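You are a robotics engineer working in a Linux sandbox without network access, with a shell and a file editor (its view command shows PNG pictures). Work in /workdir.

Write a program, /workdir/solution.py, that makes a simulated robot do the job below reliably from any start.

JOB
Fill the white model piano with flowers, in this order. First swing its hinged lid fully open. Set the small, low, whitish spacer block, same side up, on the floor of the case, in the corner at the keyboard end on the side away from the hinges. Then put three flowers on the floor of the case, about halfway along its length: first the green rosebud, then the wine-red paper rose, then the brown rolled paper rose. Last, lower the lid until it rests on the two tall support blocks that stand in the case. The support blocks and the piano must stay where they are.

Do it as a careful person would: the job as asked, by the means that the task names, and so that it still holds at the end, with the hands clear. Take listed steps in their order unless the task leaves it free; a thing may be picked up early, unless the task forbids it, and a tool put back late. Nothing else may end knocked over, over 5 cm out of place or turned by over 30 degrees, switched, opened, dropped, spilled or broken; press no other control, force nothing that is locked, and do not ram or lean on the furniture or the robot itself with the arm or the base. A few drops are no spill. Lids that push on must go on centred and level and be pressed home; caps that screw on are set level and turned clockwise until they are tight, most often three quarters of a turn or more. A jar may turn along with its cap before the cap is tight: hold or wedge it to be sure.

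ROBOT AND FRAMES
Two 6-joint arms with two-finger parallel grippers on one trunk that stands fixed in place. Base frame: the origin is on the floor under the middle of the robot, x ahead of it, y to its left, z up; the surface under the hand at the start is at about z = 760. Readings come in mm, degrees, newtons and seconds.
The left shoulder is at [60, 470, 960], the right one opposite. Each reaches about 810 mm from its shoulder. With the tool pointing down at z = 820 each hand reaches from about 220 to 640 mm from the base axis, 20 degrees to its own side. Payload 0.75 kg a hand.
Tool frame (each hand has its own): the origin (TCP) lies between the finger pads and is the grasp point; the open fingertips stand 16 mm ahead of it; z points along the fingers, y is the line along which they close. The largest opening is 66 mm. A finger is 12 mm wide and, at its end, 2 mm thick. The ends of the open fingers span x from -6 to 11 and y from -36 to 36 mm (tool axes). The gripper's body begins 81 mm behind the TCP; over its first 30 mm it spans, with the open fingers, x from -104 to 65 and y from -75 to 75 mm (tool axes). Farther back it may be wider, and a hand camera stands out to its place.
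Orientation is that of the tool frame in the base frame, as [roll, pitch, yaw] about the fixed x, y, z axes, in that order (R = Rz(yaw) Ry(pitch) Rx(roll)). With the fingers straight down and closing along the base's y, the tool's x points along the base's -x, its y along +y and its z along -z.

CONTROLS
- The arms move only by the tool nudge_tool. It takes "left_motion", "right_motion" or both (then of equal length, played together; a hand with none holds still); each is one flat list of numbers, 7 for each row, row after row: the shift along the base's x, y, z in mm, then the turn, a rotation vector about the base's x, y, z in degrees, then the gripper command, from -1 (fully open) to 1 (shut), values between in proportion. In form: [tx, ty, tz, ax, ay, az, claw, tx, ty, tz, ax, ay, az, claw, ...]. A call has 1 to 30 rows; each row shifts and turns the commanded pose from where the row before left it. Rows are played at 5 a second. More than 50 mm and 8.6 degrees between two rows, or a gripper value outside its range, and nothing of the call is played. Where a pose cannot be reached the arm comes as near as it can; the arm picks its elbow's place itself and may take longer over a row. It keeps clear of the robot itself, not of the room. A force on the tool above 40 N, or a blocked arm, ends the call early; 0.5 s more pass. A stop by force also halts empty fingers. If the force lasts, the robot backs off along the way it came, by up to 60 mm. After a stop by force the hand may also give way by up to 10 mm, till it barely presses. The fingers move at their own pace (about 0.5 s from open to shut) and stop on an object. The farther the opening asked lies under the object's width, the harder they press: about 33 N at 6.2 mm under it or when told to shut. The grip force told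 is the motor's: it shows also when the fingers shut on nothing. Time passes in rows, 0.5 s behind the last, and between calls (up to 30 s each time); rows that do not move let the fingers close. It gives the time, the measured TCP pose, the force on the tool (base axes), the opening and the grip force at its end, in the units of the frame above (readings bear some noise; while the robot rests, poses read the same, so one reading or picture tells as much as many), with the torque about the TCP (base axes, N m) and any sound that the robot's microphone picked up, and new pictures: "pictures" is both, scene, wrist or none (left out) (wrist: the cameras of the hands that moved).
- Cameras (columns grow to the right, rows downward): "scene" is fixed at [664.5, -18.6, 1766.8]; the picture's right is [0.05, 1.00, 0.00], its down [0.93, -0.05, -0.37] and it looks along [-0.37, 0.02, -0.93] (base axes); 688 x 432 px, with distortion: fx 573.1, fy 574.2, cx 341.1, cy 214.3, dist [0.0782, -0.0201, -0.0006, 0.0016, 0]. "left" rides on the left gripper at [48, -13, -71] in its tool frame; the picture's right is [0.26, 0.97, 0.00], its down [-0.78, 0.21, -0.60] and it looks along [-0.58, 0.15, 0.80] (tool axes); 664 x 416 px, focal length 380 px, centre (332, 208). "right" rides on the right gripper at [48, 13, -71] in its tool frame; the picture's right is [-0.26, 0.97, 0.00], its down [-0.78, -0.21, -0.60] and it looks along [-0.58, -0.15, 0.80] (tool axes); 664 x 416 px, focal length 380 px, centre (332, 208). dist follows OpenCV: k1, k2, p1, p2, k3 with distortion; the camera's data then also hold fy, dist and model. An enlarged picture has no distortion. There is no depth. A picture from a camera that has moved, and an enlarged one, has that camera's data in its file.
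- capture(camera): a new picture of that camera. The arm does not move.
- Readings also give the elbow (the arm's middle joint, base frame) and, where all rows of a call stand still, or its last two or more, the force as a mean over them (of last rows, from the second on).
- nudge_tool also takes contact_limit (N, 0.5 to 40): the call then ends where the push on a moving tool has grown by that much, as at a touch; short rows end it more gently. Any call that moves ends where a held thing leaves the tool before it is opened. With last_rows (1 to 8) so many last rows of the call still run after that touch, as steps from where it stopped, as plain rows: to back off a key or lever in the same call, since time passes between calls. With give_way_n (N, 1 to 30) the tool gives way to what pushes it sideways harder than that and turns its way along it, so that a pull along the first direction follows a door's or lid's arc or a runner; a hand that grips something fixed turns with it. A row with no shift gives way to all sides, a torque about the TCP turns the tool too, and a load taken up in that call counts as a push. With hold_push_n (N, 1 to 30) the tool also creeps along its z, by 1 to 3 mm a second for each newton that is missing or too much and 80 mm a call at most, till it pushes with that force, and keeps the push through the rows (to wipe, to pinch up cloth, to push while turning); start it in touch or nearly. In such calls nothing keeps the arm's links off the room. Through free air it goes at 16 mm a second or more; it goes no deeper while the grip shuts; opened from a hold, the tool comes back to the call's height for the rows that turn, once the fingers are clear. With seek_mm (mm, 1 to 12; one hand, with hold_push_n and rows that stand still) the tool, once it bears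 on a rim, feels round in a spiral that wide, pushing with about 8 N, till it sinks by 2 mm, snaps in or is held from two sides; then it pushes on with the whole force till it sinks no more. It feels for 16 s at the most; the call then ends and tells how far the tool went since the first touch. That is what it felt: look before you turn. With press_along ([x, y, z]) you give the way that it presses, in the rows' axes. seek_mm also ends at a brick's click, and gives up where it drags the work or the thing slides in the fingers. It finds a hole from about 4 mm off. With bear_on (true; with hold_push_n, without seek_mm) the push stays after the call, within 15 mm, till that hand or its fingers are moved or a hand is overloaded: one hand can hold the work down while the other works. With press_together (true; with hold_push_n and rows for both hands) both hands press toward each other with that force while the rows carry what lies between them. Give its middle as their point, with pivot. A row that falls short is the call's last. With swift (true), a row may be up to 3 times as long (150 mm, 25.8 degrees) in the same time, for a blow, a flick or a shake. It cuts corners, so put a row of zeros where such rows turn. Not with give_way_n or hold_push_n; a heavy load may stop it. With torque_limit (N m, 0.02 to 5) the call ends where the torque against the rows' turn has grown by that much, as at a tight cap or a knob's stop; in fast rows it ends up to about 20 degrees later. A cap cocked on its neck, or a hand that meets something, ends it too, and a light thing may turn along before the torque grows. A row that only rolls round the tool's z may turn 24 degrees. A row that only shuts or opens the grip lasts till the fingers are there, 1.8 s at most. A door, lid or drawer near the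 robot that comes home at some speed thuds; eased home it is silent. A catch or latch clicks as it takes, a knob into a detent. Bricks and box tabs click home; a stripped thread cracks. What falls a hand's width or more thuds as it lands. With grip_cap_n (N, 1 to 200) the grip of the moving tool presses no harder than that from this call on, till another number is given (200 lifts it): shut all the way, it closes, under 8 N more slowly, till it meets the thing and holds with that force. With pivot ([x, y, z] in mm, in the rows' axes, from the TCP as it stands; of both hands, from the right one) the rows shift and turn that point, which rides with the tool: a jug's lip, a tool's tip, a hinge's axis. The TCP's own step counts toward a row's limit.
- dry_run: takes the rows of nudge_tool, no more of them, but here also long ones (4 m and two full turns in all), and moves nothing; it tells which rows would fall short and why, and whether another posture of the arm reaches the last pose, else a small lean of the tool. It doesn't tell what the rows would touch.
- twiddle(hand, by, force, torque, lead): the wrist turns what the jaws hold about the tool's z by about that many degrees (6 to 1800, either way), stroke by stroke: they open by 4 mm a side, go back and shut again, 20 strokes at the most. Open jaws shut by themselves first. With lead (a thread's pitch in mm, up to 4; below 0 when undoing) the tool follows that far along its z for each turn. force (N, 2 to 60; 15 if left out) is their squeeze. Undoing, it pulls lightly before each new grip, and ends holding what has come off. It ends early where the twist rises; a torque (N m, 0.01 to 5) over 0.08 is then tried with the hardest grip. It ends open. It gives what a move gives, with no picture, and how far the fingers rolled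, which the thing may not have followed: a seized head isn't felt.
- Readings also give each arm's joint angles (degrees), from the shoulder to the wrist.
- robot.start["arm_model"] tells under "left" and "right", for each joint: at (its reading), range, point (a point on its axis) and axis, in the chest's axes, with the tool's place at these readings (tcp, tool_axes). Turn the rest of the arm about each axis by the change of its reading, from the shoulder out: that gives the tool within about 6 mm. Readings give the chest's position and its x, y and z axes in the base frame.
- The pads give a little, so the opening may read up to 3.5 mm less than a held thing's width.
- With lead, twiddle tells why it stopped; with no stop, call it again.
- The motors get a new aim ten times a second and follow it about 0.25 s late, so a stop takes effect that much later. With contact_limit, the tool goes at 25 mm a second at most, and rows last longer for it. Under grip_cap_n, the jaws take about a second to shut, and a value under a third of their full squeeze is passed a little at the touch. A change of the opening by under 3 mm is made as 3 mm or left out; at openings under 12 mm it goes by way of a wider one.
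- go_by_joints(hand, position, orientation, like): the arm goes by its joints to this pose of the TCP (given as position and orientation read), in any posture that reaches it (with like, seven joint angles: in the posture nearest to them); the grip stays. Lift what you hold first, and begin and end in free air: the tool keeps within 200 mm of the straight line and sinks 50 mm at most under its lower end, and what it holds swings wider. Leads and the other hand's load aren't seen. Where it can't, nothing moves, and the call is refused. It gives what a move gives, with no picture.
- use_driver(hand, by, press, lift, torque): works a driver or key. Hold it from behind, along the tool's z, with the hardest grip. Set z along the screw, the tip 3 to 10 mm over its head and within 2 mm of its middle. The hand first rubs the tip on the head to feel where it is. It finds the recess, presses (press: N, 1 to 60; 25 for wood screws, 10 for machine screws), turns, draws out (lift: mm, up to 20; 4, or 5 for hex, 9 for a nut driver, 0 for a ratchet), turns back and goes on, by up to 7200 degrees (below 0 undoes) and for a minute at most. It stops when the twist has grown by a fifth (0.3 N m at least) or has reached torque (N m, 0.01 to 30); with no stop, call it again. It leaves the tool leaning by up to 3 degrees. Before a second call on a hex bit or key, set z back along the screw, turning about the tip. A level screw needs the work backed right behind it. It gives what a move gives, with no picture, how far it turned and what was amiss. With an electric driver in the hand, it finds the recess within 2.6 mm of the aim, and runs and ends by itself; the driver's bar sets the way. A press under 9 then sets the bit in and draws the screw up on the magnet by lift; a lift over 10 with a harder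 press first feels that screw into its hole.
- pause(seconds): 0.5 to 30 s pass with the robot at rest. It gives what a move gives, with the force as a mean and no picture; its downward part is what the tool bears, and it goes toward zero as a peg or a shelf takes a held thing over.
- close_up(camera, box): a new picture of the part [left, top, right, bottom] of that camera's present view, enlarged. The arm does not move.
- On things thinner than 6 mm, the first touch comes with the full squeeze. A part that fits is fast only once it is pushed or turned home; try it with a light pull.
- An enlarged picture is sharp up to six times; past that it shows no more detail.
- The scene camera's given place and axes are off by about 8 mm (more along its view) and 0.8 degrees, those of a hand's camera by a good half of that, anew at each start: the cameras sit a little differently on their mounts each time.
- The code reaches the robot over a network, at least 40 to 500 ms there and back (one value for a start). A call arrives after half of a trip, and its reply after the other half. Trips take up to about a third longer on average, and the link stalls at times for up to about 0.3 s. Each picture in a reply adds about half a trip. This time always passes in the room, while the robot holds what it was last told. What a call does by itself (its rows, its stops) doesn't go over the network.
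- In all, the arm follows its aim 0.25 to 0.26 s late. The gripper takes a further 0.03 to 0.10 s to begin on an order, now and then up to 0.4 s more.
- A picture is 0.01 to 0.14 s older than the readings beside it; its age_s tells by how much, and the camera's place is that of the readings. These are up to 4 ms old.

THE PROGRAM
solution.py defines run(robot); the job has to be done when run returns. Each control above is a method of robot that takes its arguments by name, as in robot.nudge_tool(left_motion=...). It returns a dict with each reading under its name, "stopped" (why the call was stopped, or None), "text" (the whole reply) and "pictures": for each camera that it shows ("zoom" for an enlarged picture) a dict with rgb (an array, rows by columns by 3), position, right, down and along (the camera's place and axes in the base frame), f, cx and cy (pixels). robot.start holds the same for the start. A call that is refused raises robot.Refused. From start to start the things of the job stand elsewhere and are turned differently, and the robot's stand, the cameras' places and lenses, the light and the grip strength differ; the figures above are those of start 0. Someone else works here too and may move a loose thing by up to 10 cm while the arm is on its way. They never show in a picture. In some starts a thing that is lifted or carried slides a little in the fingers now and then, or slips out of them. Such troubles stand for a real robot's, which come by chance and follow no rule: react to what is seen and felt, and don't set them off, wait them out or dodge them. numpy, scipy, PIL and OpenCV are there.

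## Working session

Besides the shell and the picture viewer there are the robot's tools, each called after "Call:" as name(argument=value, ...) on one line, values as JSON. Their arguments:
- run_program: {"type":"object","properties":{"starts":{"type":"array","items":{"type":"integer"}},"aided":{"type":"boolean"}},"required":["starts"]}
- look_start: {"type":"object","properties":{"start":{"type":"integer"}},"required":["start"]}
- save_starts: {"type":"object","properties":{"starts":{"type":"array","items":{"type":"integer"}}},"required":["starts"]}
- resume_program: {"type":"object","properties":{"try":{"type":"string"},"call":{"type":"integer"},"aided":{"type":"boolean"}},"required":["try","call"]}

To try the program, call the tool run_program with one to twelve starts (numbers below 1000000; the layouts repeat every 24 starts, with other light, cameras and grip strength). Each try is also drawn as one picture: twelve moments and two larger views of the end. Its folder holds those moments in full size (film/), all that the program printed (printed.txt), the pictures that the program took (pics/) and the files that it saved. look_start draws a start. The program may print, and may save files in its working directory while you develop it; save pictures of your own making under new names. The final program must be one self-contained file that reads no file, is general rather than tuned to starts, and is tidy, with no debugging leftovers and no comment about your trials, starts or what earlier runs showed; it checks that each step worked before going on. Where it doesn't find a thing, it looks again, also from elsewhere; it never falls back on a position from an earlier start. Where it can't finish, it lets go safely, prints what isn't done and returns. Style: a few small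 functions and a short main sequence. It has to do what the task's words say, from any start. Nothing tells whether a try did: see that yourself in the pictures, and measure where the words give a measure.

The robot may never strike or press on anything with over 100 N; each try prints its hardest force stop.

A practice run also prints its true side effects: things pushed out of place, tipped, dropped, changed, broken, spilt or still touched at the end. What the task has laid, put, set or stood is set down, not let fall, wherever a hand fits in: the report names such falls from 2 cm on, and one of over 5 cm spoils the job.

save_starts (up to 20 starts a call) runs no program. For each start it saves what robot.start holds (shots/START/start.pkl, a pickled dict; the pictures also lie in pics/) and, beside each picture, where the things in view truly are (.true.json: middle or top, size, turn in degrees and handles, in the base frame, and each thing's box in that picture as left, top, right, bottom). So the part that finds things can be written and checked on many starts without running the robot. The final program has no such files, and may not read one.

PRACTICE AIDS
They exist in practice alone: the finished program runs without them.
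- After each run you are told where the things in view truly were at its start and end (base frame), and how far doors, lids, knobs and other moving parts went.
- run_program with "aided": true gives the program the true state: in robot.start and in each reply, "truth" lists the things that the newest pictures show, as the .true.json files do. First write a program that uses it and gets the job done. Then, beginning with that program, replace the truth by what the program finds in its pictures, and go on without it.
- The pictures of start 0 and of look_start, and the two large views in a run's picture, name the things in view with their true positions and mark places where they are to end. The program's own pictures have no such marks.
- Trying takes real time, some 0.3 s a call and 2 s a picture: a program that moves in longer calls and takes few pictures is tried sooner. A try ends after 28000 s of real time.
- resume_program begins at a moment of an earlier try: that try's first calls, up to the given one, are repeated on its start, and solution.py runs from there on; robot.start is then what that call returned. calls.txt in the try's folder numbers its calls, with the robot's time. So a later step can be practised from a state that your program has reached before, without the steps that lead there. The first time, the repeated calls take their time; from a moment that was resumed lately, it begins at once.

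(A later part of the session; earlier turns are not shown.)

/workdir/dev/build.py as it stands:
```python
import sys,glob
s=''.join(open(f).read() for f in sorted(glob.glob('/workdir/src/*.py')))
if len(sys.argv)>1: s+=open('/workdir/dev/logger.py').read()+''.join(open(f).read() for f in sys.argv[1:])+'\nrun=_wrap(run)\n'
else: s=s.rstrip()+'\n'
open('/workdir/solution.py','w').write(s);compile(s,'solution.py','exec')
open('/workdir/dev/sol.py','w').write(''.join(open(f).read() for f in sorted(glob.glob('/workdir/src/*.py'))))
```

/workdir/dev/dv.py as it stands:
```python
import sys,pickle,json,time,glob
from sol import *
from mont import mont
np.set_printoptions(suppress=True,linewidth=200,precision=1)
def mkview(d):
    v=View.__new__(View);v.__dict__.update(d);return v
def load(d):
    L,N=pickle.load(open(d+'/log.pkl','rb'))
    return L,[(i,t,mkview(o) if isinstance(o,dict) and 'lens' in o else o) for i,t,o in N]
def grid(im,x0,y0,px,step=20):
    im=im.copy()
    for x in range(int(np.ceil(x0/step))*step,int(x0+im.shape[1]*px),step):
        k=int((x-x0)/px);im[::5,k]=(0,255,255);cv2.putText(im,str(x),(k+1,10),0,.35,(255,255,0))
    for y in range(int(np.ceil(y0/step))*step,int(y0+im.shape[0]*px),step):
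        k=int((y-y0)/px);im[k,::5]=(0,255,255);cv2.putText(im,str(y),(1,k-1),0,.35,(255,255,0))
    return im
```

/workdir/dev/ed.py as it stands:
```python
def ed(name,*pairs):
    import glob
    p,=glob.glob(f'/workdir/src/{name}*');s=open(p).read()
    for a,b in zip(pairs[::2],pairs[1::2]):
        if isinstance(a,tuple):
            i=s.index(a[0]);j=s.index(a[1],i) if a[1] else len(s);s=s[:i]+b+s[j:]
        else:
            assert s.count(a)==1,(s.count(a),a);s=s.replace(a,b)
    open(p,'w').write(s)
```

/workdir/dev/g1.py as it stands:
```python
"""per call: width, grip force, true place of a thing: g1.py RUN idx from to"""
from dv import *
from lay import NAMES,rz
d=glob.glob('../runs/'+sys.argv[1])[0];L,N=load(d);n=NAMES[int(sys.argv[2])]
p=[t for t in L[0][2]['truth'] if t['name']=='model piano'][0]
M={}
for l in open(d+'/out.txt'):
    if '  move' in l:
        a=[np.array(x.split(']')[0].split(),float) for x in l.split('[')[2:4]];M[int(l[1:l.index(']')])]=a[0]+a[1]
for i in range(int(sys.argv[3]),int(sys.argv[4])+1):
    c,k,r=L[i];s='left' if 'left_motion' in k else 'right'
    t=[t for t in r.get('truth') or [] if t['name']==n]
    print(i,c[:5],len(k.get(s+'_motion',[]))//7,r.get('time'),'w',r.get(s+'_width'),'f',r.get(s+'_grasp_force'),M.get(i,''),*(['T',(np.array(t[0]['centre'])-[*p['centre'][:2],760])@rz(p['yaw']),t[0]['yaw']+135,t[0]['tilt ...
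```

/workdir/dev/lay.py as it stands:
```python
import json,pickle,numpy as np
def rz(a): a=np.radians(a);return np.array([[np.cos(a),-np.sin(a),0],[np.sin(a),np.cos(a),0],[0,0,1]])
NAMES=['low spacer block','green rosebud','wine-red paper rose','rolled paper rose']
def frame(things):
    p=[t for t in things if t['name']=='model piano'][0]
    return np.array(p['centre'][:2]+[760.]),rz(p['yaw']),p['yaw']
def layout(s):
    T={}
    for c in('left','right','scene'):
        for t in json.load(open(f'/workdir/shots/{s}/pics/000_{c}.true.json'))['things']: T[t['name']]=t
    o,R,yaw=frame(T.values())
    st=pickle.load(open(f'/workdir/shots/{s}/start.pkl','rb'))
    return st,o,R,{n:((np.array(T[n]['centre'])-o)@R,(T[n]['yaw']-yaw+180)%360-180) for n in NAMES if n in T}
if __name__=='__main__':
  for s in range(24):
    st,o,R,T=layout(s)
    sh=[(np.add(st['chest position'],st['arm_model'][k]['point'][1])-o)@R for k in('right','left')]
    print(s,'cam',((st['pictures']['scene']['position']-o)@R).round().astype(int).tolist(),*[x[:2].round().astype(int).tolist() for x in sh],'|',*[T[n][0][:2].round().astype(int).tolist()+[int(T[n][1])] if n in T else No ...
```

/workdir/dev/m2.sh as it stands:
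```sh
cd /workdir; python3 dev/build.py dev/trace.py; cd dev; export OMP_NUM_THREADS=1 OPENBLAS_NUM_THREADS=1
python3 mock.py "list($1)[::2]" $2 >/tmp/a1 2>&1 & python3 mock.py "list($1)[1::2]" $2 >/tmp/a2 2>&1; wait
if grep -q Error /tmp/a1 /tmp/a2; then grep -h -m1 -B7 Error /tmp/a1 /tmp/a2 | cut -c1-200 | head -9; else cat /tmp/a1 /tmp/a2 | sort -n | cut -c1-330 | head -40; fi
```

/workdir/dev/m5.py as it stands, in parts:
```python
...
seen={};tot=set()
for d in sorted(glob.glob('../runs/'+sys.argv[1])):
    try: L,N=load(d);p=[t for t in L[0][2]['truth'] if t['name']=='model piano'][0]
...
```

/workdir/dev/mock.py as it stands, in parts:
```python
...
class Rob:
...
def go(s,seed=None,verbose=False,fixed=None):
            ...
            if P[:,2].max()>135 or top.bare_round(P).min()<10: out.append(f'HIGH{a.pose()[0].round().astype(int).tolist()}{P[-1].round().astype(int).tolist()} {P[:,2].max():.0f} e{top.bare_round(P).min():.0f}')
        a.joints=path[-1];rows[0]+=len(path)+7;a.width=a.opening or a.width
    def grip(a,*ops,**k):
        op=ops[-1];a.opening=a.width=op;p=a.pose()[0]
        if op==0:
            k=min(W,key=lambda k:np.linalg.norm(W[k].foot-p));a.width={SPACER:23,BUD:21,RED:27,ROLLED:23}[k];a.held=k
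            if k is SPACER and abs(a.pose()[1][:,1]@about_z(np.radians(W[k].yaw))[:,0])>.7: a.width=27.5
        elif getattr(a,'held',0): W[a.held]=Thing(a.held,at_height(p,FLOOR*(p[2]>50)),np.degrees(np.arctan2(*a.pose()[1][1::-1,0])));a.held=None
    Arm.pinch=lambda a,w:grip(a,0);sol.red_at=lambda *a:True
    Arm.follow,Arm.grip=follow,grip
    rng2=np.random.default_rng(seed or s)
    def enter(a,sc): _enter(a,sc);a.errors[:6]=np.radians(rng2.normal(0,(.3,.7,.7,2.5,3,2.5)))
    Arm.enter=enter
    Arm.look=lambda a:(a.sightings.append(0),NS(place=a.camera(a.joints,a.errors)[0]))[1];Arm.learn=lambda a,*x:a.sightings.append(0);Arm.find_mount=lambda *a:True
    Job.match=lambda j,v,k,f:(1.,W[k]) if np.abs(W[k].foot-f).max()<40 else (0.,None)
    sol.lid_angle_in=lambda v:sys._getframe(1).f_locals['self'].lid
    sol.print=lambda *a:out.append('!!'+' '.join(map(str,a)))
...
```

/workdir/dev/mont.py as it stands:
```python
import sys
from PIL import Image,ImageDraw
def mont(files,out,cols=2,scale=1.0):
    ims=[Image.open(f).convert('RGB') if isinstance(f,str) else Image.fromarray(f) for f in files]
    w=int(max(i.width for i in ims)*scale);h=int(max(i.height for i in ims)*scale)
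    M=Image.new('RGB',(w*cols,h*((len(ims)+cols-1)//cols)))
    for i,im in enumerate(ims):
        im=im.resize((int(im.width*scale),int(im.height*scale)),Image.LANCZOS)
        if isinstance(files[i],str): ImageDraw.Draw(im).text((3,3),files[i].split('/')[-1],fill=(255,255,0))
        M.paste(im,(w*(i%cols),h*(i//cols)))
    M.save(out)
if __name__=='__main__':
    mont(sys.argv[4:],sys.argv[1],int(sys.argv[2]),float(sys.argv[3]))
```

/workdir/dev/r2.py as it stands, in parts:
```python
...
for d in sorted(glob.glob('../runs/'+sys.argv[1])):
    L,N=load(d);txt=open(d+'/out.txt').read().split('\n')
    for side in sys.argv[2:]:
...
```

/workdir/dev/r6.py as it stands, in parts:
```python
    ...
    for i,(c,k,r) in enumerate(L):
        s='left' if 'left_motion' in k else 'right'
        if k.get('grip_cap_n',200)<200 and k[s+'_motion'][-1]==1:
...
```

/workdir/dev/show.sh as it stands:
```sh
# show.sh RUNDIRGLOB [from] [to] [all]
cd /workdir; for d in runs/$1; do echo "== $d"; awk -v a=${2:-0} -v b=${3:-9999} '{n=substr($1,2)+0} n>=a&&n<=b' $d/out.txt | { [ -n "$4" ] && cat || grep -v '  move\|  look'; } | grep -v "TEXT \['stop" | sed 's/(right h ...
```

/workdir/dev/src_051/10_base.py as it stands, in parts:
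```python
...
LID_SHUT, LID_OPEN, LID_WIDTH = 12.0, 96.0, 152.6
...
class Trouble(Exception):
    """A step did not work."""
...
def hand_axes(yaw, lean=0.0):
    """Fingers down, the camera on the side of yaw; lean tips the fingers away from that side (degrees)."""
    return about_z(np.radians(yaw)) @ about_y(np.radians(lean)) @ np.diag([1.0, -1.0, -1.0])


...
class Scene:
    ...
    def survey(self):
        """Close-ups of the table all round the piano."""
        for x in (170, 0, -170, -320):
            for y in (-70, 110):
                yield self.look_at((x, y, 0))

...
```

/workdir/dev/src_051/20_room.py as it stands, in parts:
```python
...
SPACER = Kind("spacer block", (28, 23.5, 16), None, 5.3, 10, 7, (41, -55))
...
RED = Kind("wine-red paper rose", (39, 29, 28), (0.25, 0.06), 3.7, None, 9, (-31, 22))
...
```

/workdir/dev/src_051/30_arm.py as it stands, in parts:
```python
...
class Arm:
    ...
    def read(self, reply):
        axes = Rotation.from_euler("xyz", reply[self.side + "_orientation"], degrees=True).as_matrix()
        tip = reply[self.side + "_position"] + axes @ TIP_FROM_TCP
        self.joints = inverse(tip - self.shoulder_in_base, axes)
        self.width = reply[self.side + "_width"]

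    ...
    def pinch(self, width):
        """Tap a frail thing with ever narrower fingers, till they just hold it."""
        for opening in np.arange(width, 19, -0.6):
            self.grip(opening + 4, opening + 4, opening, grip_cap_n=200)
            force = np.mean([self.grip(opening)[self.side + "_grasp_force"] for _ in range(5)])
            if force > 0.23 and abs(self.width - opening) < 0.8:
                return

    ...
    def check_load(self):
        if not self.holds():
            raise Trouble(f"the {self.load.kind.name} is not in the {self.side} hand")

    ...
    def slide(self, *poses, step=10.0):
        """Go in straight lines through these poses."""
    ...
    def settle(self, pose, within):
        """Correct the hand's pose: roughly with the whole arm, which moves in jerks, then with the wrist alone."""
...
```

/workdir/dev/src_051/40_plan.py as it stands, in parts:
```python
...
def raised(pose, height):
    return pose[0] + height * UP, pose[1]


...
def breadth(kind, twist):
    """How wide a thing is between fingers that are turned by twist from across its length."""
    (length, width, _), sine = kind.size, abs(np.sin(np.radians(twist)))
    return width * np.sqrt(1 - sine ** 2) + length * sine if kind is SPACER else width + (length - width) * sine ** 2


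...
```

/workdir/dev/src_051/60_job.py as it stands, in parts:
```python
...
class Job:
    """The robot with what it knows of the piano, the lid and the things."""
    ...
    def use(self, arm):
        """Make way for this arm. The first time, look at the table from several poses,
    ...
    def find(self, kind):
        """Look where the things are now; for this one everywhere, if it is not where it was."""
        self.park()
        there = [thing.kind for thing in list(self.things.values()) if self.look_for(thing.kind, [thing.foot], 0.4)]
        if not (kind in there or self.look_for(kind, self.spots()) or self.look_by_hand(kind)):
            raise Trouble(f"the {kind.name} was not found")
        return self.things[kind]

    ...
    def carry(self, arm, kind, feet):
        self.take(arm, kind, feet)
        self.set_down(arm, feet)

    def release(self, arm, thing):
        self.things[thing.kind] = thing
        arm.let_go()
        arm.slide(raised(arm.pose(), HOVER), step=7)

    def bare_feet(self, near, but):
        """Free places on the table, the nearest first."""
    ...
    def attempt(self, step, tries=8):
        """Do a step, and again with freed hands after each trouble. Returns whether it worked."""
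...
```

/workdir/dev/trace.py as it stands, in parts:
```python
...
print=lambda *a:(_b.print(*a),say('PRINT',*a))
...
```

```bash
cd /workdir/dev; cat > p9.py <<'E'
"""red pinch table: run call taps twist(start,end) lean dx z width meanF(pinch) meanF(carry) outcome"""
from dv import *
from lay import NAMES,rz
import re
for d in sorted(sum((glob.glob('../runs/'+g) for g in sys.argv[2:]),[])):
    try: L,N=load(d);p=[t for t in L[0][2]['truth'] if t['name']=='model piano'][0]
    except Exception as e: continue
    M,P,LOST={},{},[]
    for l in open(d+'/out.txt'):
        if not l.startswith('['): continue
        n=int(l[1:l.index(']')])
        if '  move' in l: a=[np.array(x.split(']')[0].split(),float) for x in l.split('[')[2:4]];M[n]=a[0]+a[1]
        m=re.search(r'plan_grasp.*yaw (\S+) lean (\S+)',l)
        if m: P[n]=tuple(map(float,m.groups()))
        if 'not in the' in l or 'PRINT' in l and 'left the tool' in l: LOST.append(n)
    def T(i):
        for j in range(i,-1,-1):
            for t in L[j][2].get('truth') or []:
                if t['name']==NAMES[2]: return (np.array(t['centre'])-[*p['centre'][:2],760])@rz(p['yaw']),t['yaw']+225,t['tilt']
    last=lambda D,i:D[max(k for k in D if k<=i)]
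    i=0
    while i<len(L):
        c,k,r=L[i];s='left' if 'left_motion' in k else 'right';mo=lambda i:L[i][1].get(s+'_motion',[])
        if len(mo(i))==21 and k.get('grip_cap_n')==200:
            i0,taps=i,0
            while len(mo(i)) in(21,7):
                if len(mo(i))==21: taps+=1;F=[]
                else: F.append(L[i][2][s+'_grasp_force'])
                i+=1
            yaw,lean=last(P,i0);tip=last(M,i0);w=L[i-1][2][s+'_width'];j=i;G=[];zs=[]
            while mo(j) and abs(mo(j)[-1]-mo(i-1)[-1])<.003: G.append(L[j][2][s+'_grasp_force']);zs.append(T(j)[0][2]);j+=1
            rel=(T(i-1)[0]-tip)@hand_axes(yaw,lean);tw=[round((yaw-T(q)[1]+90)%180-90) for q in(i0-1,i-1)]
            lost=any(i<=n<=j for n in LOST)
            if lost or sys.argv[1]=='all': print(d[8:].replace('_start','/'),i,'t',taps,*tw,'l',int(lean),'x%.0f b%.0f z%.0f'%(rel[0],-rel[2],tip[2]),w,'%.2f'%np.mean(F),*(['LOST',*G[:9],'zmax',max(zs)] if lost else ['%.2f'%np.mean(G)]))
        else: i+=1
E
python3 p9.py all '049*' '05[01]*'
```

```text
049/110 145 t 7 3 4 l -15 x3 b8 z5 25.2 0.66 0.49
049/112 168 t 8 -17 -17 l -25 x-1 b10 z5 25.8 0.46 0.31
049/113 137 t 2 -88 -88 l 30 x-2 b10 z5 37.8 0.34 LOST 0.0 0.1 0.1 0.1 0.1 0.0 zmax 32.0
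049/114 136 t 6 15 16 l -15 x1 b8 z6 26.6 0.42 0.38
049/115 128 t 5 -12 -12 l 30 x-2 b8 z6 27.4 0.36 0.52
049/116 137 t 5 -6 -9 l -30 x-0 b9 z6 27.0 0.34 0.30
049/117 154 t 9 31 30 l 30 x-1 b9 z6 26.7 0.50 0.32
049/118 144 t 6 21 21 l 30 x1 b10 z6 26.7 0.40 0.27
049/119 161 t 9 32 32 l 40 x-1 b10 z6 27.2 0.32 LOST 0.1 0.1 0.1 zmax 14.0
049/119 220 t 8 33 31 l 40 x-1 b11 z5 27.0 0.30 0.42
049/120 132 t 5 23 23 l -15 x0 b8 z6 26.9 0.28 0.24
049/121 130 t 4 11 11 l -25 x0 b10 z5 27.3 0.36 0.33
050/109 144 t 6 18 18 l 30 x-1 b9 z6 26.6 0.32 0.32
050/113 156 t 6 5 5 l -15 x2 b7 z6 26.0 0.66 0.70
050/122 152 t 5 -12 -11 l 25 x-0 b8 z6 27.4 0.24 0.21
050/122 217 t 8 14 16 l -15 x1 b9 z5 25.4 0.88 0.81
050/122 252 t 3 1 1 l 10 x-0 b9 z5 27.7 0.30 0.54
050/122 305 t 6 14 15 l -15 x1 b11 z4 26.7 0.62 0.15
050/122 364 t 6 15 16 l -30 x-1 b10 z6 26.4 0.34 0.57
050/122 405 t 4 -14 -14 l 25 x-1 b9 z6 27.7 0.46 0.14
050/122 470 t 8 -3 14 l 10 x-2 b8 z6 24.8 0.50 0.37
050/122 505 t 3 0 0 l 25 x-0 b9 z6 27.4 0.40 0.43
050/123 135 t 5 -7 -7 l -20 x1 b10 z5 27.4 0.26 0.32
050/124 153 t 7 9 15 l -15 x-0 b9 z6 26.2 0.50 0.61
050/125 148 t 7 -3 -4 l 40 x1 b10 z7 24.8 0.26 0.42
050/127 135 t 4 8 9 l -25 x1 b9 z5 27.2 0.32 0.51
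050/128 159 t 9 28 28 l 30 x1 b9 z7 26.5 0.38 0.36
050/129 118 t 3 1 1 l -25 x3 b9 z5 27.3 0.30 0.31
050/130 146 t 5 -5 -5 l -25 x-0 b10 z5 27.4 0.44 0.30
050/131 164 t 8 16 17 l 35 x1 b11 z6 25.2 0.24 0.31
051/122 161 t 9 -48 -35 l 30 x-0 b9 z6 27.1 0.42 0.22
051/123 137 t 5 -9 -7 l -20 x1 b9 z5 27.1 0.46 0.32
051/126 135 t 5 8 9 l -15 x0 b8 z6 26.5 0.36 0.56
051/140 168 t 5 -17 -17 l -30 x-0 b10 z6 27.4 0.42 0.31
051/141 189 t 7 20 20 l 30 x0 b8 z7 25.8 0.40 0.32
051/143 118 t 8 32 31 l -40 x1 b11 z5 27.4 0.54 0.56
051/143 237 t 9 24 25 l -35 x-0 b9 z7 26.6 0.38 0.52
051/144 166 t 16 -40 -36 l 45 x-0 b12 z5 25.2 0.34 0.30
051/144 271 t 6 -42 -39 l 30 x-1 b8 z6 26.6 0.86 LOST 0.1 0.1 0.1 0.0 0.1 0.0 zmax 14.0
051/144 326 t 4 -17 -17 l -40 x1 b9 z6 27.2 0.38 0.45
051/145 151 t 3 4 4 l -20 x2 b9 z5 27.5 0.34 0.50
051/146 170 t 4 -11 -11 l 30 x0 b9 z6 27.5 0.38 0.51
051/147 176 t 7 -7 -2 l -20 x-0 b8 z6 26.1 0.42 LOST 0.9 0.2 0.3 0.2 0.2 0.0 0.2 0.1 0.1 zmax 120.0
051/147 285 t 13 -39 -36 l 30 x-0 b10 z5 27.0 0.30 LOST 0.1 0.0 0.0 0.1 0.0 0.0 0.1 0.0 0.2 zmax 124.0
051/147 412 t 16 -40 -34 l 45 x1 b11 z6 24.9 0.30 0.44
051/148 182 t 6 20 19 l -20 x1 b9 z5 26.6 0.40 LOST 0.1 0.1 0.1 0.0 0.1 0.1 zmax 14.0
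051/148 251 t 9 21 21 l -20 x1 b7 z7 24.5 0.52 0.57
```

```bash
cd /workdir/dev; cat > s2.py <<'E'
"""slides in the fingers: thing z - tip z per move while carried"""
from dv import *
from lay import NAMES,rz
n=0
for d in sorted(sum((glob.glob('../runs/'+g) for g in sys.argv[1:]),[])):
    L,N=load(d);p=[t for t in L[0][2]['truth'] if t['name']=='model piano'][0];M={}
    for l in open(d+'/out.txt'):
        if '  move' in l: a=[np.array(x.split(']')[0].split(),float) for x in l.split('[')[2:4]];M[int(l[1:l.index(']')])]=a[0]+a[1]
    for name in NAMES:
        seq=[]
        for i in sorted(M):
            t=[t for t in L[i][2].get('truth') or [] if t['name']==name]
            if not t: continue
            q=(np.array(t[0]['centre'])-[*p['centre'][:2],760])@rz(p['yaw']);s='left' if 'left_motion' in L[i][1] else 'right';claw=L[i][1][s+'_motion'][-1]
            if not seq and np.linalg.norm(q-M[i])<16 and 20<M[i][2]<45 and q[2]>20: seq=[(i,claw,q[2]-M[i][2],M[i][2],t[0]['tilt'])];n+=1
            elif seq and abs(claw-seq[0][1])<.01 and seq[-1][2]>-12: seq.append((i,claw,q[2]-M[i][2],M[i][2],t[0]['tilt']))
            elif seq:
                dz=[x[2] for x in seq]
                if min(np.diff(dz+dz[-1:]))<-2.5: print(d[8:].replace('_start','/'),name[:5],seq[0][0],' '.join(f'{a:.0f}@{z:.0f}' for _,_,a,z,_ in seq[:7]),'tilt',max(x[4] for x in seq))
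                seq=[]
print(n)
E
python3 s2.py '04[789]*' '05*'
```

```text
048/100 wine- 228 8@28 8@114 -13@118 tilt 1
048/62 rolle 31 2@28 2@27 -24@31 tilt 168
049/113 wine- 137 9@23 -103@117 tilt 2
049/118 rolle 36 -1@27 -0@27 -1@28 -124@132 tilt 1
050/122 green 91 3@28 -20@33 tilt 45
051/146 green 106 5@29 -83@96 tilt 62
051/147 wine- 176 6@33 7@112 -100@114 tilt 0
051/147 wine- 285 7@31 8@116 -102@116 tilt 0
292
```

```bash
cd /workdir/dev; N=14 bash show.sh 049_start118 36 44 all | grep -v "look" | sed 's/ err .*q / q /; s/ F .*//' | cut -c1-120; N=8 bash show.sh 051_start146 106 108 all | grep -v "look" | sed 's/ err .*q / q /; s/ F .*//'| cut -c1-120; python3 g1.py 051_start147 2 176 181;  python3 g1.py 051_start147 2 285 290
```

```text
== runs/049_start118
[36] move left 4 to [-207.2 -125.9 31.9] q [-41. 46. 77. 47. 30. -73.]
[36] best_release left rolled 40 32.70 -> [130. -85. 0.] yaw -90 lean 40 open 33 room 6.3
[37] move left 3 to [-125. -145. 30.] q [-49. 41. 89. 54. 24. -80.]
[39] move left 3 to [ -50. -148. 30.] q [-54. 39. 91. 51. 18. -69.]
[41] TEXT ['heard: thud']
[41] move left 16 to [130. -84.5 26.9] q [-67. 50. 48. 20. 44. -33.]
[41] PRINT Trouble: the left arm was stopped: stopped in row 13 (left hand): the held thing left the tool
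[41] free_hand right -> None
[43] move left 7 to [129.9 -78. 176.7] q [-67. 49. 41. 18. 52. -30.]
[43] free_hand left -> None
[44] move left 24 to [-277.4 -508.3 338.6] q [ -5. -10. 89. -0. 100. -6.]
== runs/051_start146
[106] move right 5 to [ 128.7 -116.2 32.7] q [ 69. 50. 68. -36. 78. 117.]
[106] best_release right green 35 37.20 -> [-39. -18. 75.] yaw 30 lean 35 open 37 room 4.5
[107] move right 29 to [122. -0. 116.7] q [ 34. 32. 84. 29. 64. -73.]
[107] PRINT Trouble: the right arm was stopped: stopped in row 26 : the held thing left the tool
176 nudge 9 314.2 w 26.1 f 0.9 [133.1 -66.3  32.7] T [135.8 -66.5  39. ] 110.0 0 
177 nudge 1 315.0 w 26.1 f 0.2  T [135.8 -66.5  39. ] 110.0 0 
178 nudge 13 319.1 w 26.1 f 0.3 [122.1   0.4 112.3] T [123.    1.4 119. ] 167.0 0 
179 nudge 1 320.0 w 26.1 f 0.2  T [123.    1.4 119. ] 167.0 0 
180 nudge 1 321.7 w 26.1 f 0.2  T [123.    1.4 120. ] 167.0 0 
181 nudge 10 325.1 w 25.8 f 0.0 [-28.9  26.4 114.3] T [73.5 12.7 14. ] 160.0 0 
285 nudge 9 433.3 w 27.0 f 0.1 [68.8 12.3 31. ] T [72.8 16.3 38. ] 157.0 0 
286 nudge 1 434.1 w 27.0 f 0.0  T [72.8 16.3 38. ] 157.0 0 
287 nudge 11 437.9 w 27.0 f 0.0 [120.6   0.7 116.1] T [120.9   4.9 124. ] 200.0 0 
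288 nudge 1 438.7 w 27.0 f 0.1  T [121.6   4.2 124. ] 200.0 0 
289 nudge 1 440.5 w 27.0 f 0.0  T [121.6   4.2 124. ] 200.0 0 
290 nudge 10 444.1 w 27.0 f 0.0 [-33.4  19.2 115.5] T [96.2 14.1 14. ] 184.0 0 
```

```bash
cd /workdir/dev; python3 - <<'E'
from dv import *
from lay import NAMES,rz
import re
R=[]
for d in sorted(glob.glob('../runs/04[789]*')+glob.glob('../runs/05*')):
    L,N=load(d)
    m=re.search(r'find .*wine-r -> \[.*?\] (\S+) TRUE',open(d+'/out.txt').read())
    t=[t for t in L[0][2]['truth'] if t['name']==NAMES[2]]
    if m and t:
        y=(t[0]['yaw']+225)%360;R.append((int(y),int((float(m[1])-y+90)%180-90)))
import itertools
print(' '.join(f'{k}:'+','.join(str(e) for _,e in g) for k,g in itertools.groupby(sorted(R),lambda r:r[0])))
E
N=300 bash show.sh 051_start141 200 240| grep -v free_hand | cut -c1-105
```

```text
0:-6,-4,-1,4 7:-3 8:-5,-2,-2 15:-4,3,4,29,29 22:-4 63:6,10 72:0 73:2,2,4 81:-2,9 111:0,8 179:5,8 199:2,10 204:7,7,7,8,11 224:8,10,10 235:8,8 257:3,4,4 267:1,6 270:4 291:2,2 301:4,4,4 328:-3,3,5,7 340:2,5 356:-1,0,1
== runs/051_start141
[204] find wine-r -> [-35.2 21.5 75. ] 28 T [-33.9 19.8 89. ] tilt 0
[217] find rolled -> [ 246.8 -176.2 0. ] -53 T [ -26.2 -120.9 8. ] tilt 0
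[217] plan -> [ 246.8 -176.2 0. ] yaw 127 lean -35 open 44 room 4.2
[220] match rolled -> 0.22 [ 215.6 -184.1 0. ] -4 T [ -26.2 -120.9 8. ] tilt 0
[220] PRINT Trouble: the rolled paper rose is not where it was
[226] find rolled -> [ 246.9 -176.3 0. ] -52 T [ -26.2 -120.9 8. ] tilt 0
[226] plan -> [ 246.9 -176.3 0. ] yaw 128 lean -35 open 44 room 4.5
[229] match rolled -> 0.00 None
[229] PRINT Trouble: the rolled paper rose is not where it was
[235] find rolled -> [ 246.8 -176. 0. ] -58 T [ -26.2 -120.9 8. ] tilt 0
[235] plan -> [ 246.8 -176. 0. ] yaw 137 lean -35 open 44 room 4.5
[238] match rolled -> 0.26 [ 218.5 -184.1 0. ] -5 T [ -26.2 -120.9 8. ] tilt 0
[238] PRINT Trouble: the rolled paper rose is not where it was
```

```bash
cd /workdir/dev; cat > e9.py <<'E'
from ed import ed
ed('30', ('    def pinch', '    def holds'), '''    def squeeze(self):
        return np.mean([self.grip(self.opening)[self.side + "_grasp_force"] for _ in range(8)])

    def pinch(self, width, pose):
        """Tap a frail thing with ever narrower fingers, till they hold it lightly, also off the ground."""
        for opening in np.arange(width, 19, -0.6):
            self.grip(opening + 4, opening + 4, opening, grip_cap_n=200)
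            if self.squeeze() > 0.36 and abs(self.width - opening) < 0.8:
                self.slide(raised(pose, 8), step=4)
                if self.squeeze() > 0.25:
                    return
                self.settle(pose, 1.3)

''')
ed('40', '(2 * np.sin(np.radians(twist * {SPACER: 2, RED: 1}.get(kind, 0)))) ** 4', '(2.5 * np.sin(np.radians(twist * {SPACER: 2, RED: 1}.get(kind, 0)))) ** 4',
 'not (arm.load and (back or z > 165))', 'not (arm.load and (back or z > ceiling))',
 '    routes = sorted(', '    ceiling = max(end[2] for end, _ in ends) + 60\n    routes = sorted(')
ed('60', 'arm.pinch(breadth(kind, grasp.yaw - self.things[kind].yaw))', 'arm.pinch(breadth(kind, grasp.yaw - self.things[kind].yaw), grasp.pose)',
 'self.lid, self.things, self.views = LID_SHUT, {}, []', 'self.lid, self.things, self.refuted, self.views = LID_SHUT, {}, [], []',
 '''        return (find_block if kind is SPACER else find_flower)(view, kind, foot, 32, visible)
''', '''        likeness, thing = (find_block if kind is SPACER else find_flower)(view, kind, foot, 32, visible)
        for error in self.refuted if thing else ():
            likeness *= 0.75 if error.kind is kind and np.linalg.norm(error.foot - thing.foot) < 15 else 1
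        return likeness, thing
''',
'''(likeness, Thing)."""
        def visible''', '''(likeness, Thing).
        It counts for less where a close look has shown nothing before."""
        def visible''',
'''        raise Trouble(f"the {kind.name} is not where it was")''', '''        self.refuted.append(self.things[kind])
        raise Trouble(f"the {kind.name} is not where it was")''')
E
python3 e9.py; sed -i 's/Arm.pinch=lambda a,w:/Arm.pinch=lambda a,w,p:/' mock.py; cat ../runs/04[789]*/out.txt ../runs/05*/out.txt | grep "\] match" | awk '{printf "%s %.1f\n",$3,$5}' | sort | uniq -c | awk '{a[$2]=a[$2]" "$3":"$1} END{for(k in a)print k,a[k]}'
cat > x22.py <<'E'

# ---- dev: carry the red rose to and fro
def run(robot):
    job=Job(robot);job.survey();job.use(job.main)
    for n in range(10):
        def hop():
            t=job.find(RED);arm=job.main;arm.grasps=[]
            near=np.array([(175,60,0),(150,-60,0)][n%2],float)
            feet=[f for f in islice(job.bare_feet(near,RED),0,100,10)]
            job.carry(arm,RED,feet)
        job.attempt(hop,2)
    job.attempt(job.park,2)
E
bash m2.sh 'range(24)' 2>&1 | sed 's/HIGH[^e]*e[0-9-]*//g' | grep -o "^[0-9]* \|w.\{3\} *[0-9-]* > *[0-9-]*\|!!.*" | tr '\n' ' '; cd ..; python3 dev/build.py dev/trace.py dev/x22.py; tail -25 dev/logger.py | grep -n "def run\|_run"
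```

```text
wine-r  0.0:7 0.3:4 0.4:1 0.8:22 0.9:47 1.0:5
spacer  0.1:1 0.5:1 0.6:2 0.7:1 0.8:10 0.9:12 1.0:12 1.1:6 1.2:6 1.3:2 1.4:4 1.5:1 1.6:2
rolled  0.0:7 0.2:3 0.3:1 0.5:1 0.7:1 0.8:1 0.9:15 1.0:99
green  0.0:1 0.5:2 0.9:3 1.0:65
0  w-20 15 > 5 1  w-15 18 > 4 2  w-35 16 >-0 3  w-20 14 > 5 4  w-20 14 > 5 5  w-35 11 > 1 6  w-15 18 > 4 7  w-20 17 > 5 8  w-30 15 > 5 9  w-20 12 > 5 10  w-25 18 > 5 11  w 35 15 > 5 12  w-15 18 > 4 13  w 25 15 > 3 14  w-15 18 > 4 15  w-20  5 > 5 16  w-15  7 > 4 17  w 30  4 > 5 18  w-15 15 > 4 19  !!Trouble: the left arm has no clear way > 6[ 140 -145] | !!Trouble: the left arm has no clear way > 9[-110 -105] | r 25 18 > 2[ 140 -145] | !!Trouble: the left arm has no clear way > 2[ 140 -145] | !!Trouble: the left arm has no clear way > 9[-110 -105] | r 45 18 > 6[ 140 -145] | !!Trouble: the  20  w-25  9 > 5 21  w 30  3 > 5 22  w-25 13 > 5 23  w-20  0 > 5 20:    def run(robot):
```

```bash
cd /workdir/dev; cat > e9.py <<'E'
from ed import ed
ed('40', 'z > ceiling', 'z > 165', '    ceiling = max(end[2] for end, _ in ends) + 60\n', '',
 'merit = np.log(grasp.room + 2) + 1.5 * np.log(release.room + 3) - (lean / 45) ** 2',
 'merit = np.log(grasp.room - min(least, 0)) + 1.5 * np.log(release.room + 3) - (lean / 45) ** 2')
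E
python3 e9.py; bash m2.sh 'range(24)' 2>&1 | sed 's/HIGH[^e]*e[0-9-]*//g' | grep -o "^[0-9]* \|[sw].\{3\} *[0-9-]* *> *[0-9-]*\|!!.*" | tr '\n' ' ' | sed 's/  */ /g'; cd ..; python3 dev/build.py dev/trace.py dev/x22.py
```

```text
0 s -5 9 > 3 w-20 15 > 5 1 s 0 18 > 3 w-15 18 > 4 2 s 10 18 > 3 w-35 16 >-0 3 s 0 18 > 3 w-20 14 > 5 4 s -5 11 > 4 w-20 14 > 5 5 s 10 9 > 3 w-35 11 > 1 6 s -5 14 > 4 w-15 18 > 4 7 s -5 16 > 4 w-20 17 > 5 8 s -5 16 > 4 w-30 15 > 5 9 s 10 12 > 3 w 30 15 > 5 10 s 10 17 > 3 w-25 18 > 5 11 s 10 9 > 3 w 35 15 > 5 12 s 20 18 > 1 w-15 18 > 4 13 s -5 17 > 3 w 25 15 > 3 14 s -5 13 > 3 w-15 18 > 4 15 s 20 6 >-0 w-20 5 > 5 16 s 5 4 > 3 w-15 7 > 4 17 s -5 14 > 3 w 30 4 > 5 18 s 10 7 > 3 w-15 15 > 4 19 s 5 12 > 4 w-30 15 > 5 20 s 0 18 > 3 w 35 12 > 5 21 s 15 18 > 2 w 30 3 > 5 22 s -5 16 > 3 w-25 13 > 5 23 s -5 18 > 4 w 30 1 > 5 
```

Call:
run_program(starts=[100,119,144,147,148], aided=true)

```text
start 100: the program ran to its end; ended at 1073 s after 856 calls; force stops 0; side effects: none; picture: runs/052_start100/film.png
truly, at the start (base frame, mm): piano lid middle [499.0, -68.0, 873.0], turned to 11.9 degrees (shut 12.0, open 96.0); low spacer block middle [452.0, -214.0, 768.0], turned -113.0 degrees; green rosebud middle [337.0, -132.0, 773.0], turned 62.0 degrees; piano case top [513.0, -57.0, 835.0], turned -135.0 degrees; wine-red paper rose middle [417.0, -167.0, 774.0], turned 135.0 degrees; rolled paper rose middle [591.0, 191.0, 768.0], turned -53.0 degrees; tall support block middle [530.0, -124.0, 853.0], turned -135.0 degrees; model piano middle [488.0, -78.0, 808.0], turned -135.0 degrees; sanding block middle [530.0, -361.0, 775.0], turned -45.0 degrees
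truly, at the end (base frame, mm): piano lid middle [499.0, -68.0, 873.0], turned to 11.9 degrees (shut 12.0, open 96.0); low spacer block middle [452.0, -214.0, 768.0], turned -113.0 degrees; green rosebud middle [337.0, -132.0, 773.0], turned 62.0 degrees; piano case top [513.0, -57.0, 835.0], turned -135.0 degrees; wine-red paper rose middle [341.0, -187.0, 774.0], turned 120.0 degrees; rolled paper rose middle [591.0, 191.0, 768.0], turned -53.0 degrees; piece of cream muslin middle [449.0, -721.0, 860.0], its own corners [[473.0, -599.0, 861.0], [329.0, -734.0, 861.0], [422.0, -838.0, 861.0], [566.0, -703.0, 861.0]], 100% lying open; sanding block middle [530.0, -361.0, 775.0], turned -45.0 degrees; sponge middle [647.0, -484.0, 776.0]
truly, parts that move: piano lid turns from 12 (shut) to 96 (open) degrees: 11.9 at the start, 11.9 to 11.9 on the way, 11.9 at the end
Trouble: the wine-red paper rose is not where it was

start 119: the program ran to its end; ended at 1246 s after 1002 calls; force stops 0; side effects: wine-red paper rose was let fall 5 cm into its place; picture: runs/052_start119/film.png
truly, at the start (base frame, mm): piano lid middle [499.0, -68.0, 873.0], turned to 11.9 degrees (shut 12.0, open 96.0); low spacer block middle [431.0, -219.0, 768.0], turned 24.0 degrees; piano case front corner top [415.0, -68.0, 835.0], turned -135.0 degrees; green rosebud middle [309.0, -49.0, 773.0], turned 128.0 degrees; piano case top [513.0, -57.0, 835.0], turned -135.0 degrees; wine-red paper rose middle [403.0, -150.0, 774.0], turned 66.0 degrees; rolled paper rose middle [636.0, 134.0, 768.0], turned 105.0 degrees; tall support block middle [530.0, -124.0, 853.0], turned -135.0 degrees; model piano middle [488.0, -78.0, 808.0], turned -135.0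 degrees; sanding block middle [530.0, -361.0, 775.0], turned -45.0 degrees
truly, at the end (base frame, mm): piano lid middle [499.0, -68.0, 873.0], turned to 11.9 degrees (shut 12.0, open 96.0); low spacer block middle [431.0, -219.0, 768.0], turned 24.0 degrees; piano case front corner top [415.0, -68.0, 835.0], turned -135.0 degrees; green rosebud middle [309.0, -49.0, 773.0], turned 128.0 degrees; piano case top [513.0, -57.0, 835.0], turned -135.0 degrees; wine-red paper rose middle [335.0, -152.0, 774.0], turned 175.0 degrees; rolled paper rose middle [636.0, 134.0, 768.0], turned 105.0 degrees; piece of cream muslin middle [449.0, -721.0, 860.0], its own corners [[473.0, -599.0, 861.0], [329.0, -734.0, 861.0], [422.0, -838.0, 861.0], [566.0, -703.0, 861.0]], 100% lying open; sanding block middle [530.0, -361.0, 775.0], turned -45.0 degrees; sponge middle [647.0, -484.0, 776.0]
truly, parts that move: piano lid turns from 12 (shut) to 96 (open) degrees: 11.9 at the start, 11.9 to 11.9 on the way, 11.9 at the end
Trouble: the wine-red paper rose is not in the right hand
Trouble: the wine-red paper rose is not in the right hand

start 144: the program ran to its end; ended at 994 s after 894 calls; force stops 0; side effects: none; picture: runs/052_start144/film.png
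truly, at the start (base frame, mm): piano lid middle [499.0, -68.0, 873.0], turned to 11.9 degrees (shut 12.0, open 96.0); low spacer block middle [465.0, -206.0, 768.0], turned 151.0 degrees; green rosebud middle [376.0, -119.0, 773.0], turned -112.0 degrees; piano case top [513.0, -57.0, 835.0], turned -135.0 degrees; wine-red paper rose middle [416.0, -177.0, 774.0], turned -46.0 degrees; rolled paper rose middle [556.0, 184.0, 768.0], turned 31.0 degrees; tall support block middle [530.0, -124.0, 853.0], turned -135.0 degrees; model piano middle [488.0, -78.0, 808.0], turned -135.0 degrees; sanding block middle [530.0, -361.0, 775.0], turned -45.0 degrees
truly, at the end (base frame, mm): piano lid middle [499.0, -68.0, 873.0], turned to 11.9 degrees (shut 12.0, open 96.0); low spacer block middle [465.0, -206.0, 768.0], turned 151.0 degrees; green rosebud middle [307.0, -113.0, 773.0], turned -107.0 degrees; piano case top [513.0, -57.0, 835.0], turned -135.0 degrees; wine-red paper rose middle [329.0, -147.0, 774.0], turned -5.0 degrees; rolled paper rose middle [556.0, 184.0, 768.0], turned 31.0 degrees; sanding block middle [530.0, -361.0, 775.0], turned -45.0 degrees; piece of cream muslin middle [449.0, -721.0, 860.0], its own corners [[473.0, -599.0, 861.0], [329.0, -734.0, 861.0], [422.0, -838.0, 861.0], [566.0, -703.0, 861.0]], 100% lying open; tall support block middle [530.0, -124.0, 853.0], turned -135.0 degrees; sponge middle [647.0, -484.0, 776.0]
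truly, parts that move: piano lid turns from 12 (shut) to 96 (open) degrees: 11.9 at the start, 11.9 to 11.9 on the way, 11.9 at the end

start 147: the program ran to its end; ended at 926 s after 724 calls; force stops 0; side effects: none; picture: runs/052_start147/film.png
truly, at the start (base frame, mm): piano lid middle [499.0, -68.0, 873.0], turned to 11.9 degrees (shut 12.0, open 96.0); low spacer block middle [448.0, -224.0, 768.0], turned 167.0 degrees; green rosebud middle [288.0, -83.0, 773.0], turned 94.0 degrees; piano case top [513.0, -57.0, 835.0], turned -135.0 degrees; wine-red paper rose middle [344.0, -129.0, 774.0], turned -21.0 degrees; rolled paper rose middle [551.0, 86.0, 768.0], turned 123.0 degrees; model piano middle [488.0, -78.0, 808.0], turned -135.0 degrees; tall support block middle [530.0, -124.0, 853.0], turned -135.0 degrees
truly, at the end (base frame, mm): piano lid middle [499.0, -68.0, 873.0], turned to 11.9 degrees (shut 12.0, open 96.0); low spacer block middle [448.0, -224.0, 768.0], turned 167.0 degrees; green rosebud middle [288.0, -83.0, 773.0], turned 94.0 degrees; piano case top [513.0, -57.0, 835.0], turned -135.0 degrees; wine-red paper rose middle [334.0, -167.0, 774.0], turned -82.0 degrees; rolled paper rose middle [551.0, 86.0, 768.0], turned 123.0 degrees; piece of cream muslin middle [449.0, -721.0, 860.0], its own corners [[473.0, -599.0, 861.0], [329.0, -734.0, 861.0], [422.0, -837.0, 861.0], [566.0, -703.0, 861.0]], 100% lying open; sanding block middle [530.0, -361.0, 775.0], turned -45.0 degrees; sponge middle [647.0, -484.0, 776.0]
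truly, parts that move: piano lid turns from 12 (shut) to 96 (open) degrees: 11.9 at the start, 11.9 to 11.9 on the way, 11.9 at the end

start 148: the program ran to its end; ended at 1125 s after 971 calls; force stops 0; side effects: none; picture: runs/052_start148/film.png
truly, at the start (base frame, mm): piano lid middle [499.0, -68.0, 873.0], turned to 11.9 degrees (shut 12.0, open 96.0); low spacer block middle [452.0, -214.0, 768.0], turned -113.0 degrees; green rosebud middle [337.0, -132.0, 773.0], turned 62.0 degrees; piano case top [513.0, -57.0, 835.0], turned -135.0 degrees; wine-red paper rose middle [417.0, -167.0, 774.0], turned 135.0 degrees; rolled paper rose middle [591.0, 191.0, 768.0], turned -53.0 degrees; tall support block middle [445.0, -38.0, 853.0], turned -135.0 degrees; tall support block middle [530.0, -124.0, 853.0], turned -135.0 degrees; model piano middle [488.0, -78.0, 808.0], turned -135.0 degrees; sanding block middle [530.0, -361.0, 775.0], turned -45.0 degrees
truly, at the end (base frame, mm): piano lid middle [499.0, -68.0, 873.0], turned to 11.9 degrees (shut 12.0, open 96.0); low spacer block middle [452.0, -214.0, 768.0], turned -113.0 degrees; green rosebud middle [337.0, -132.0, 773.0], turned 62.0 degrees; piano case top [513.0, -57.0, 835.0], turned -135.0 degrees; wine-red paper rose middle [345.0, -186.0, 774.0], turned -73.0 degrees; rolled paper rose middle [591.0, 191.0, 768.0], turned -53.0 degrees; piece of cream muslin middle [449.0, -721.0, 860.0], its own corners [[473.0, -599.0, 861.0], [329.0, -734.0, 861.0], [422.0, -838.0, 861.0], [566.0, -703.0, 861.0]], 100% lying open; sanding block middle [530.0, -361.0, 775.0], turned -45.0 degrees; sponge middle [647.0, -484.0, 776.0]
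truly, parts that move: piano lid turns from 12 (shut) to 96 (open) degrees: 11.9 at the start, 11.9 to 11.9 on the way, 11.9 at the end
```

```bash
cd /workdir && cp -r src dev/src_052 && python3 dev/build.py && wc -l solution.py
```

```text
1368 solution.py
```

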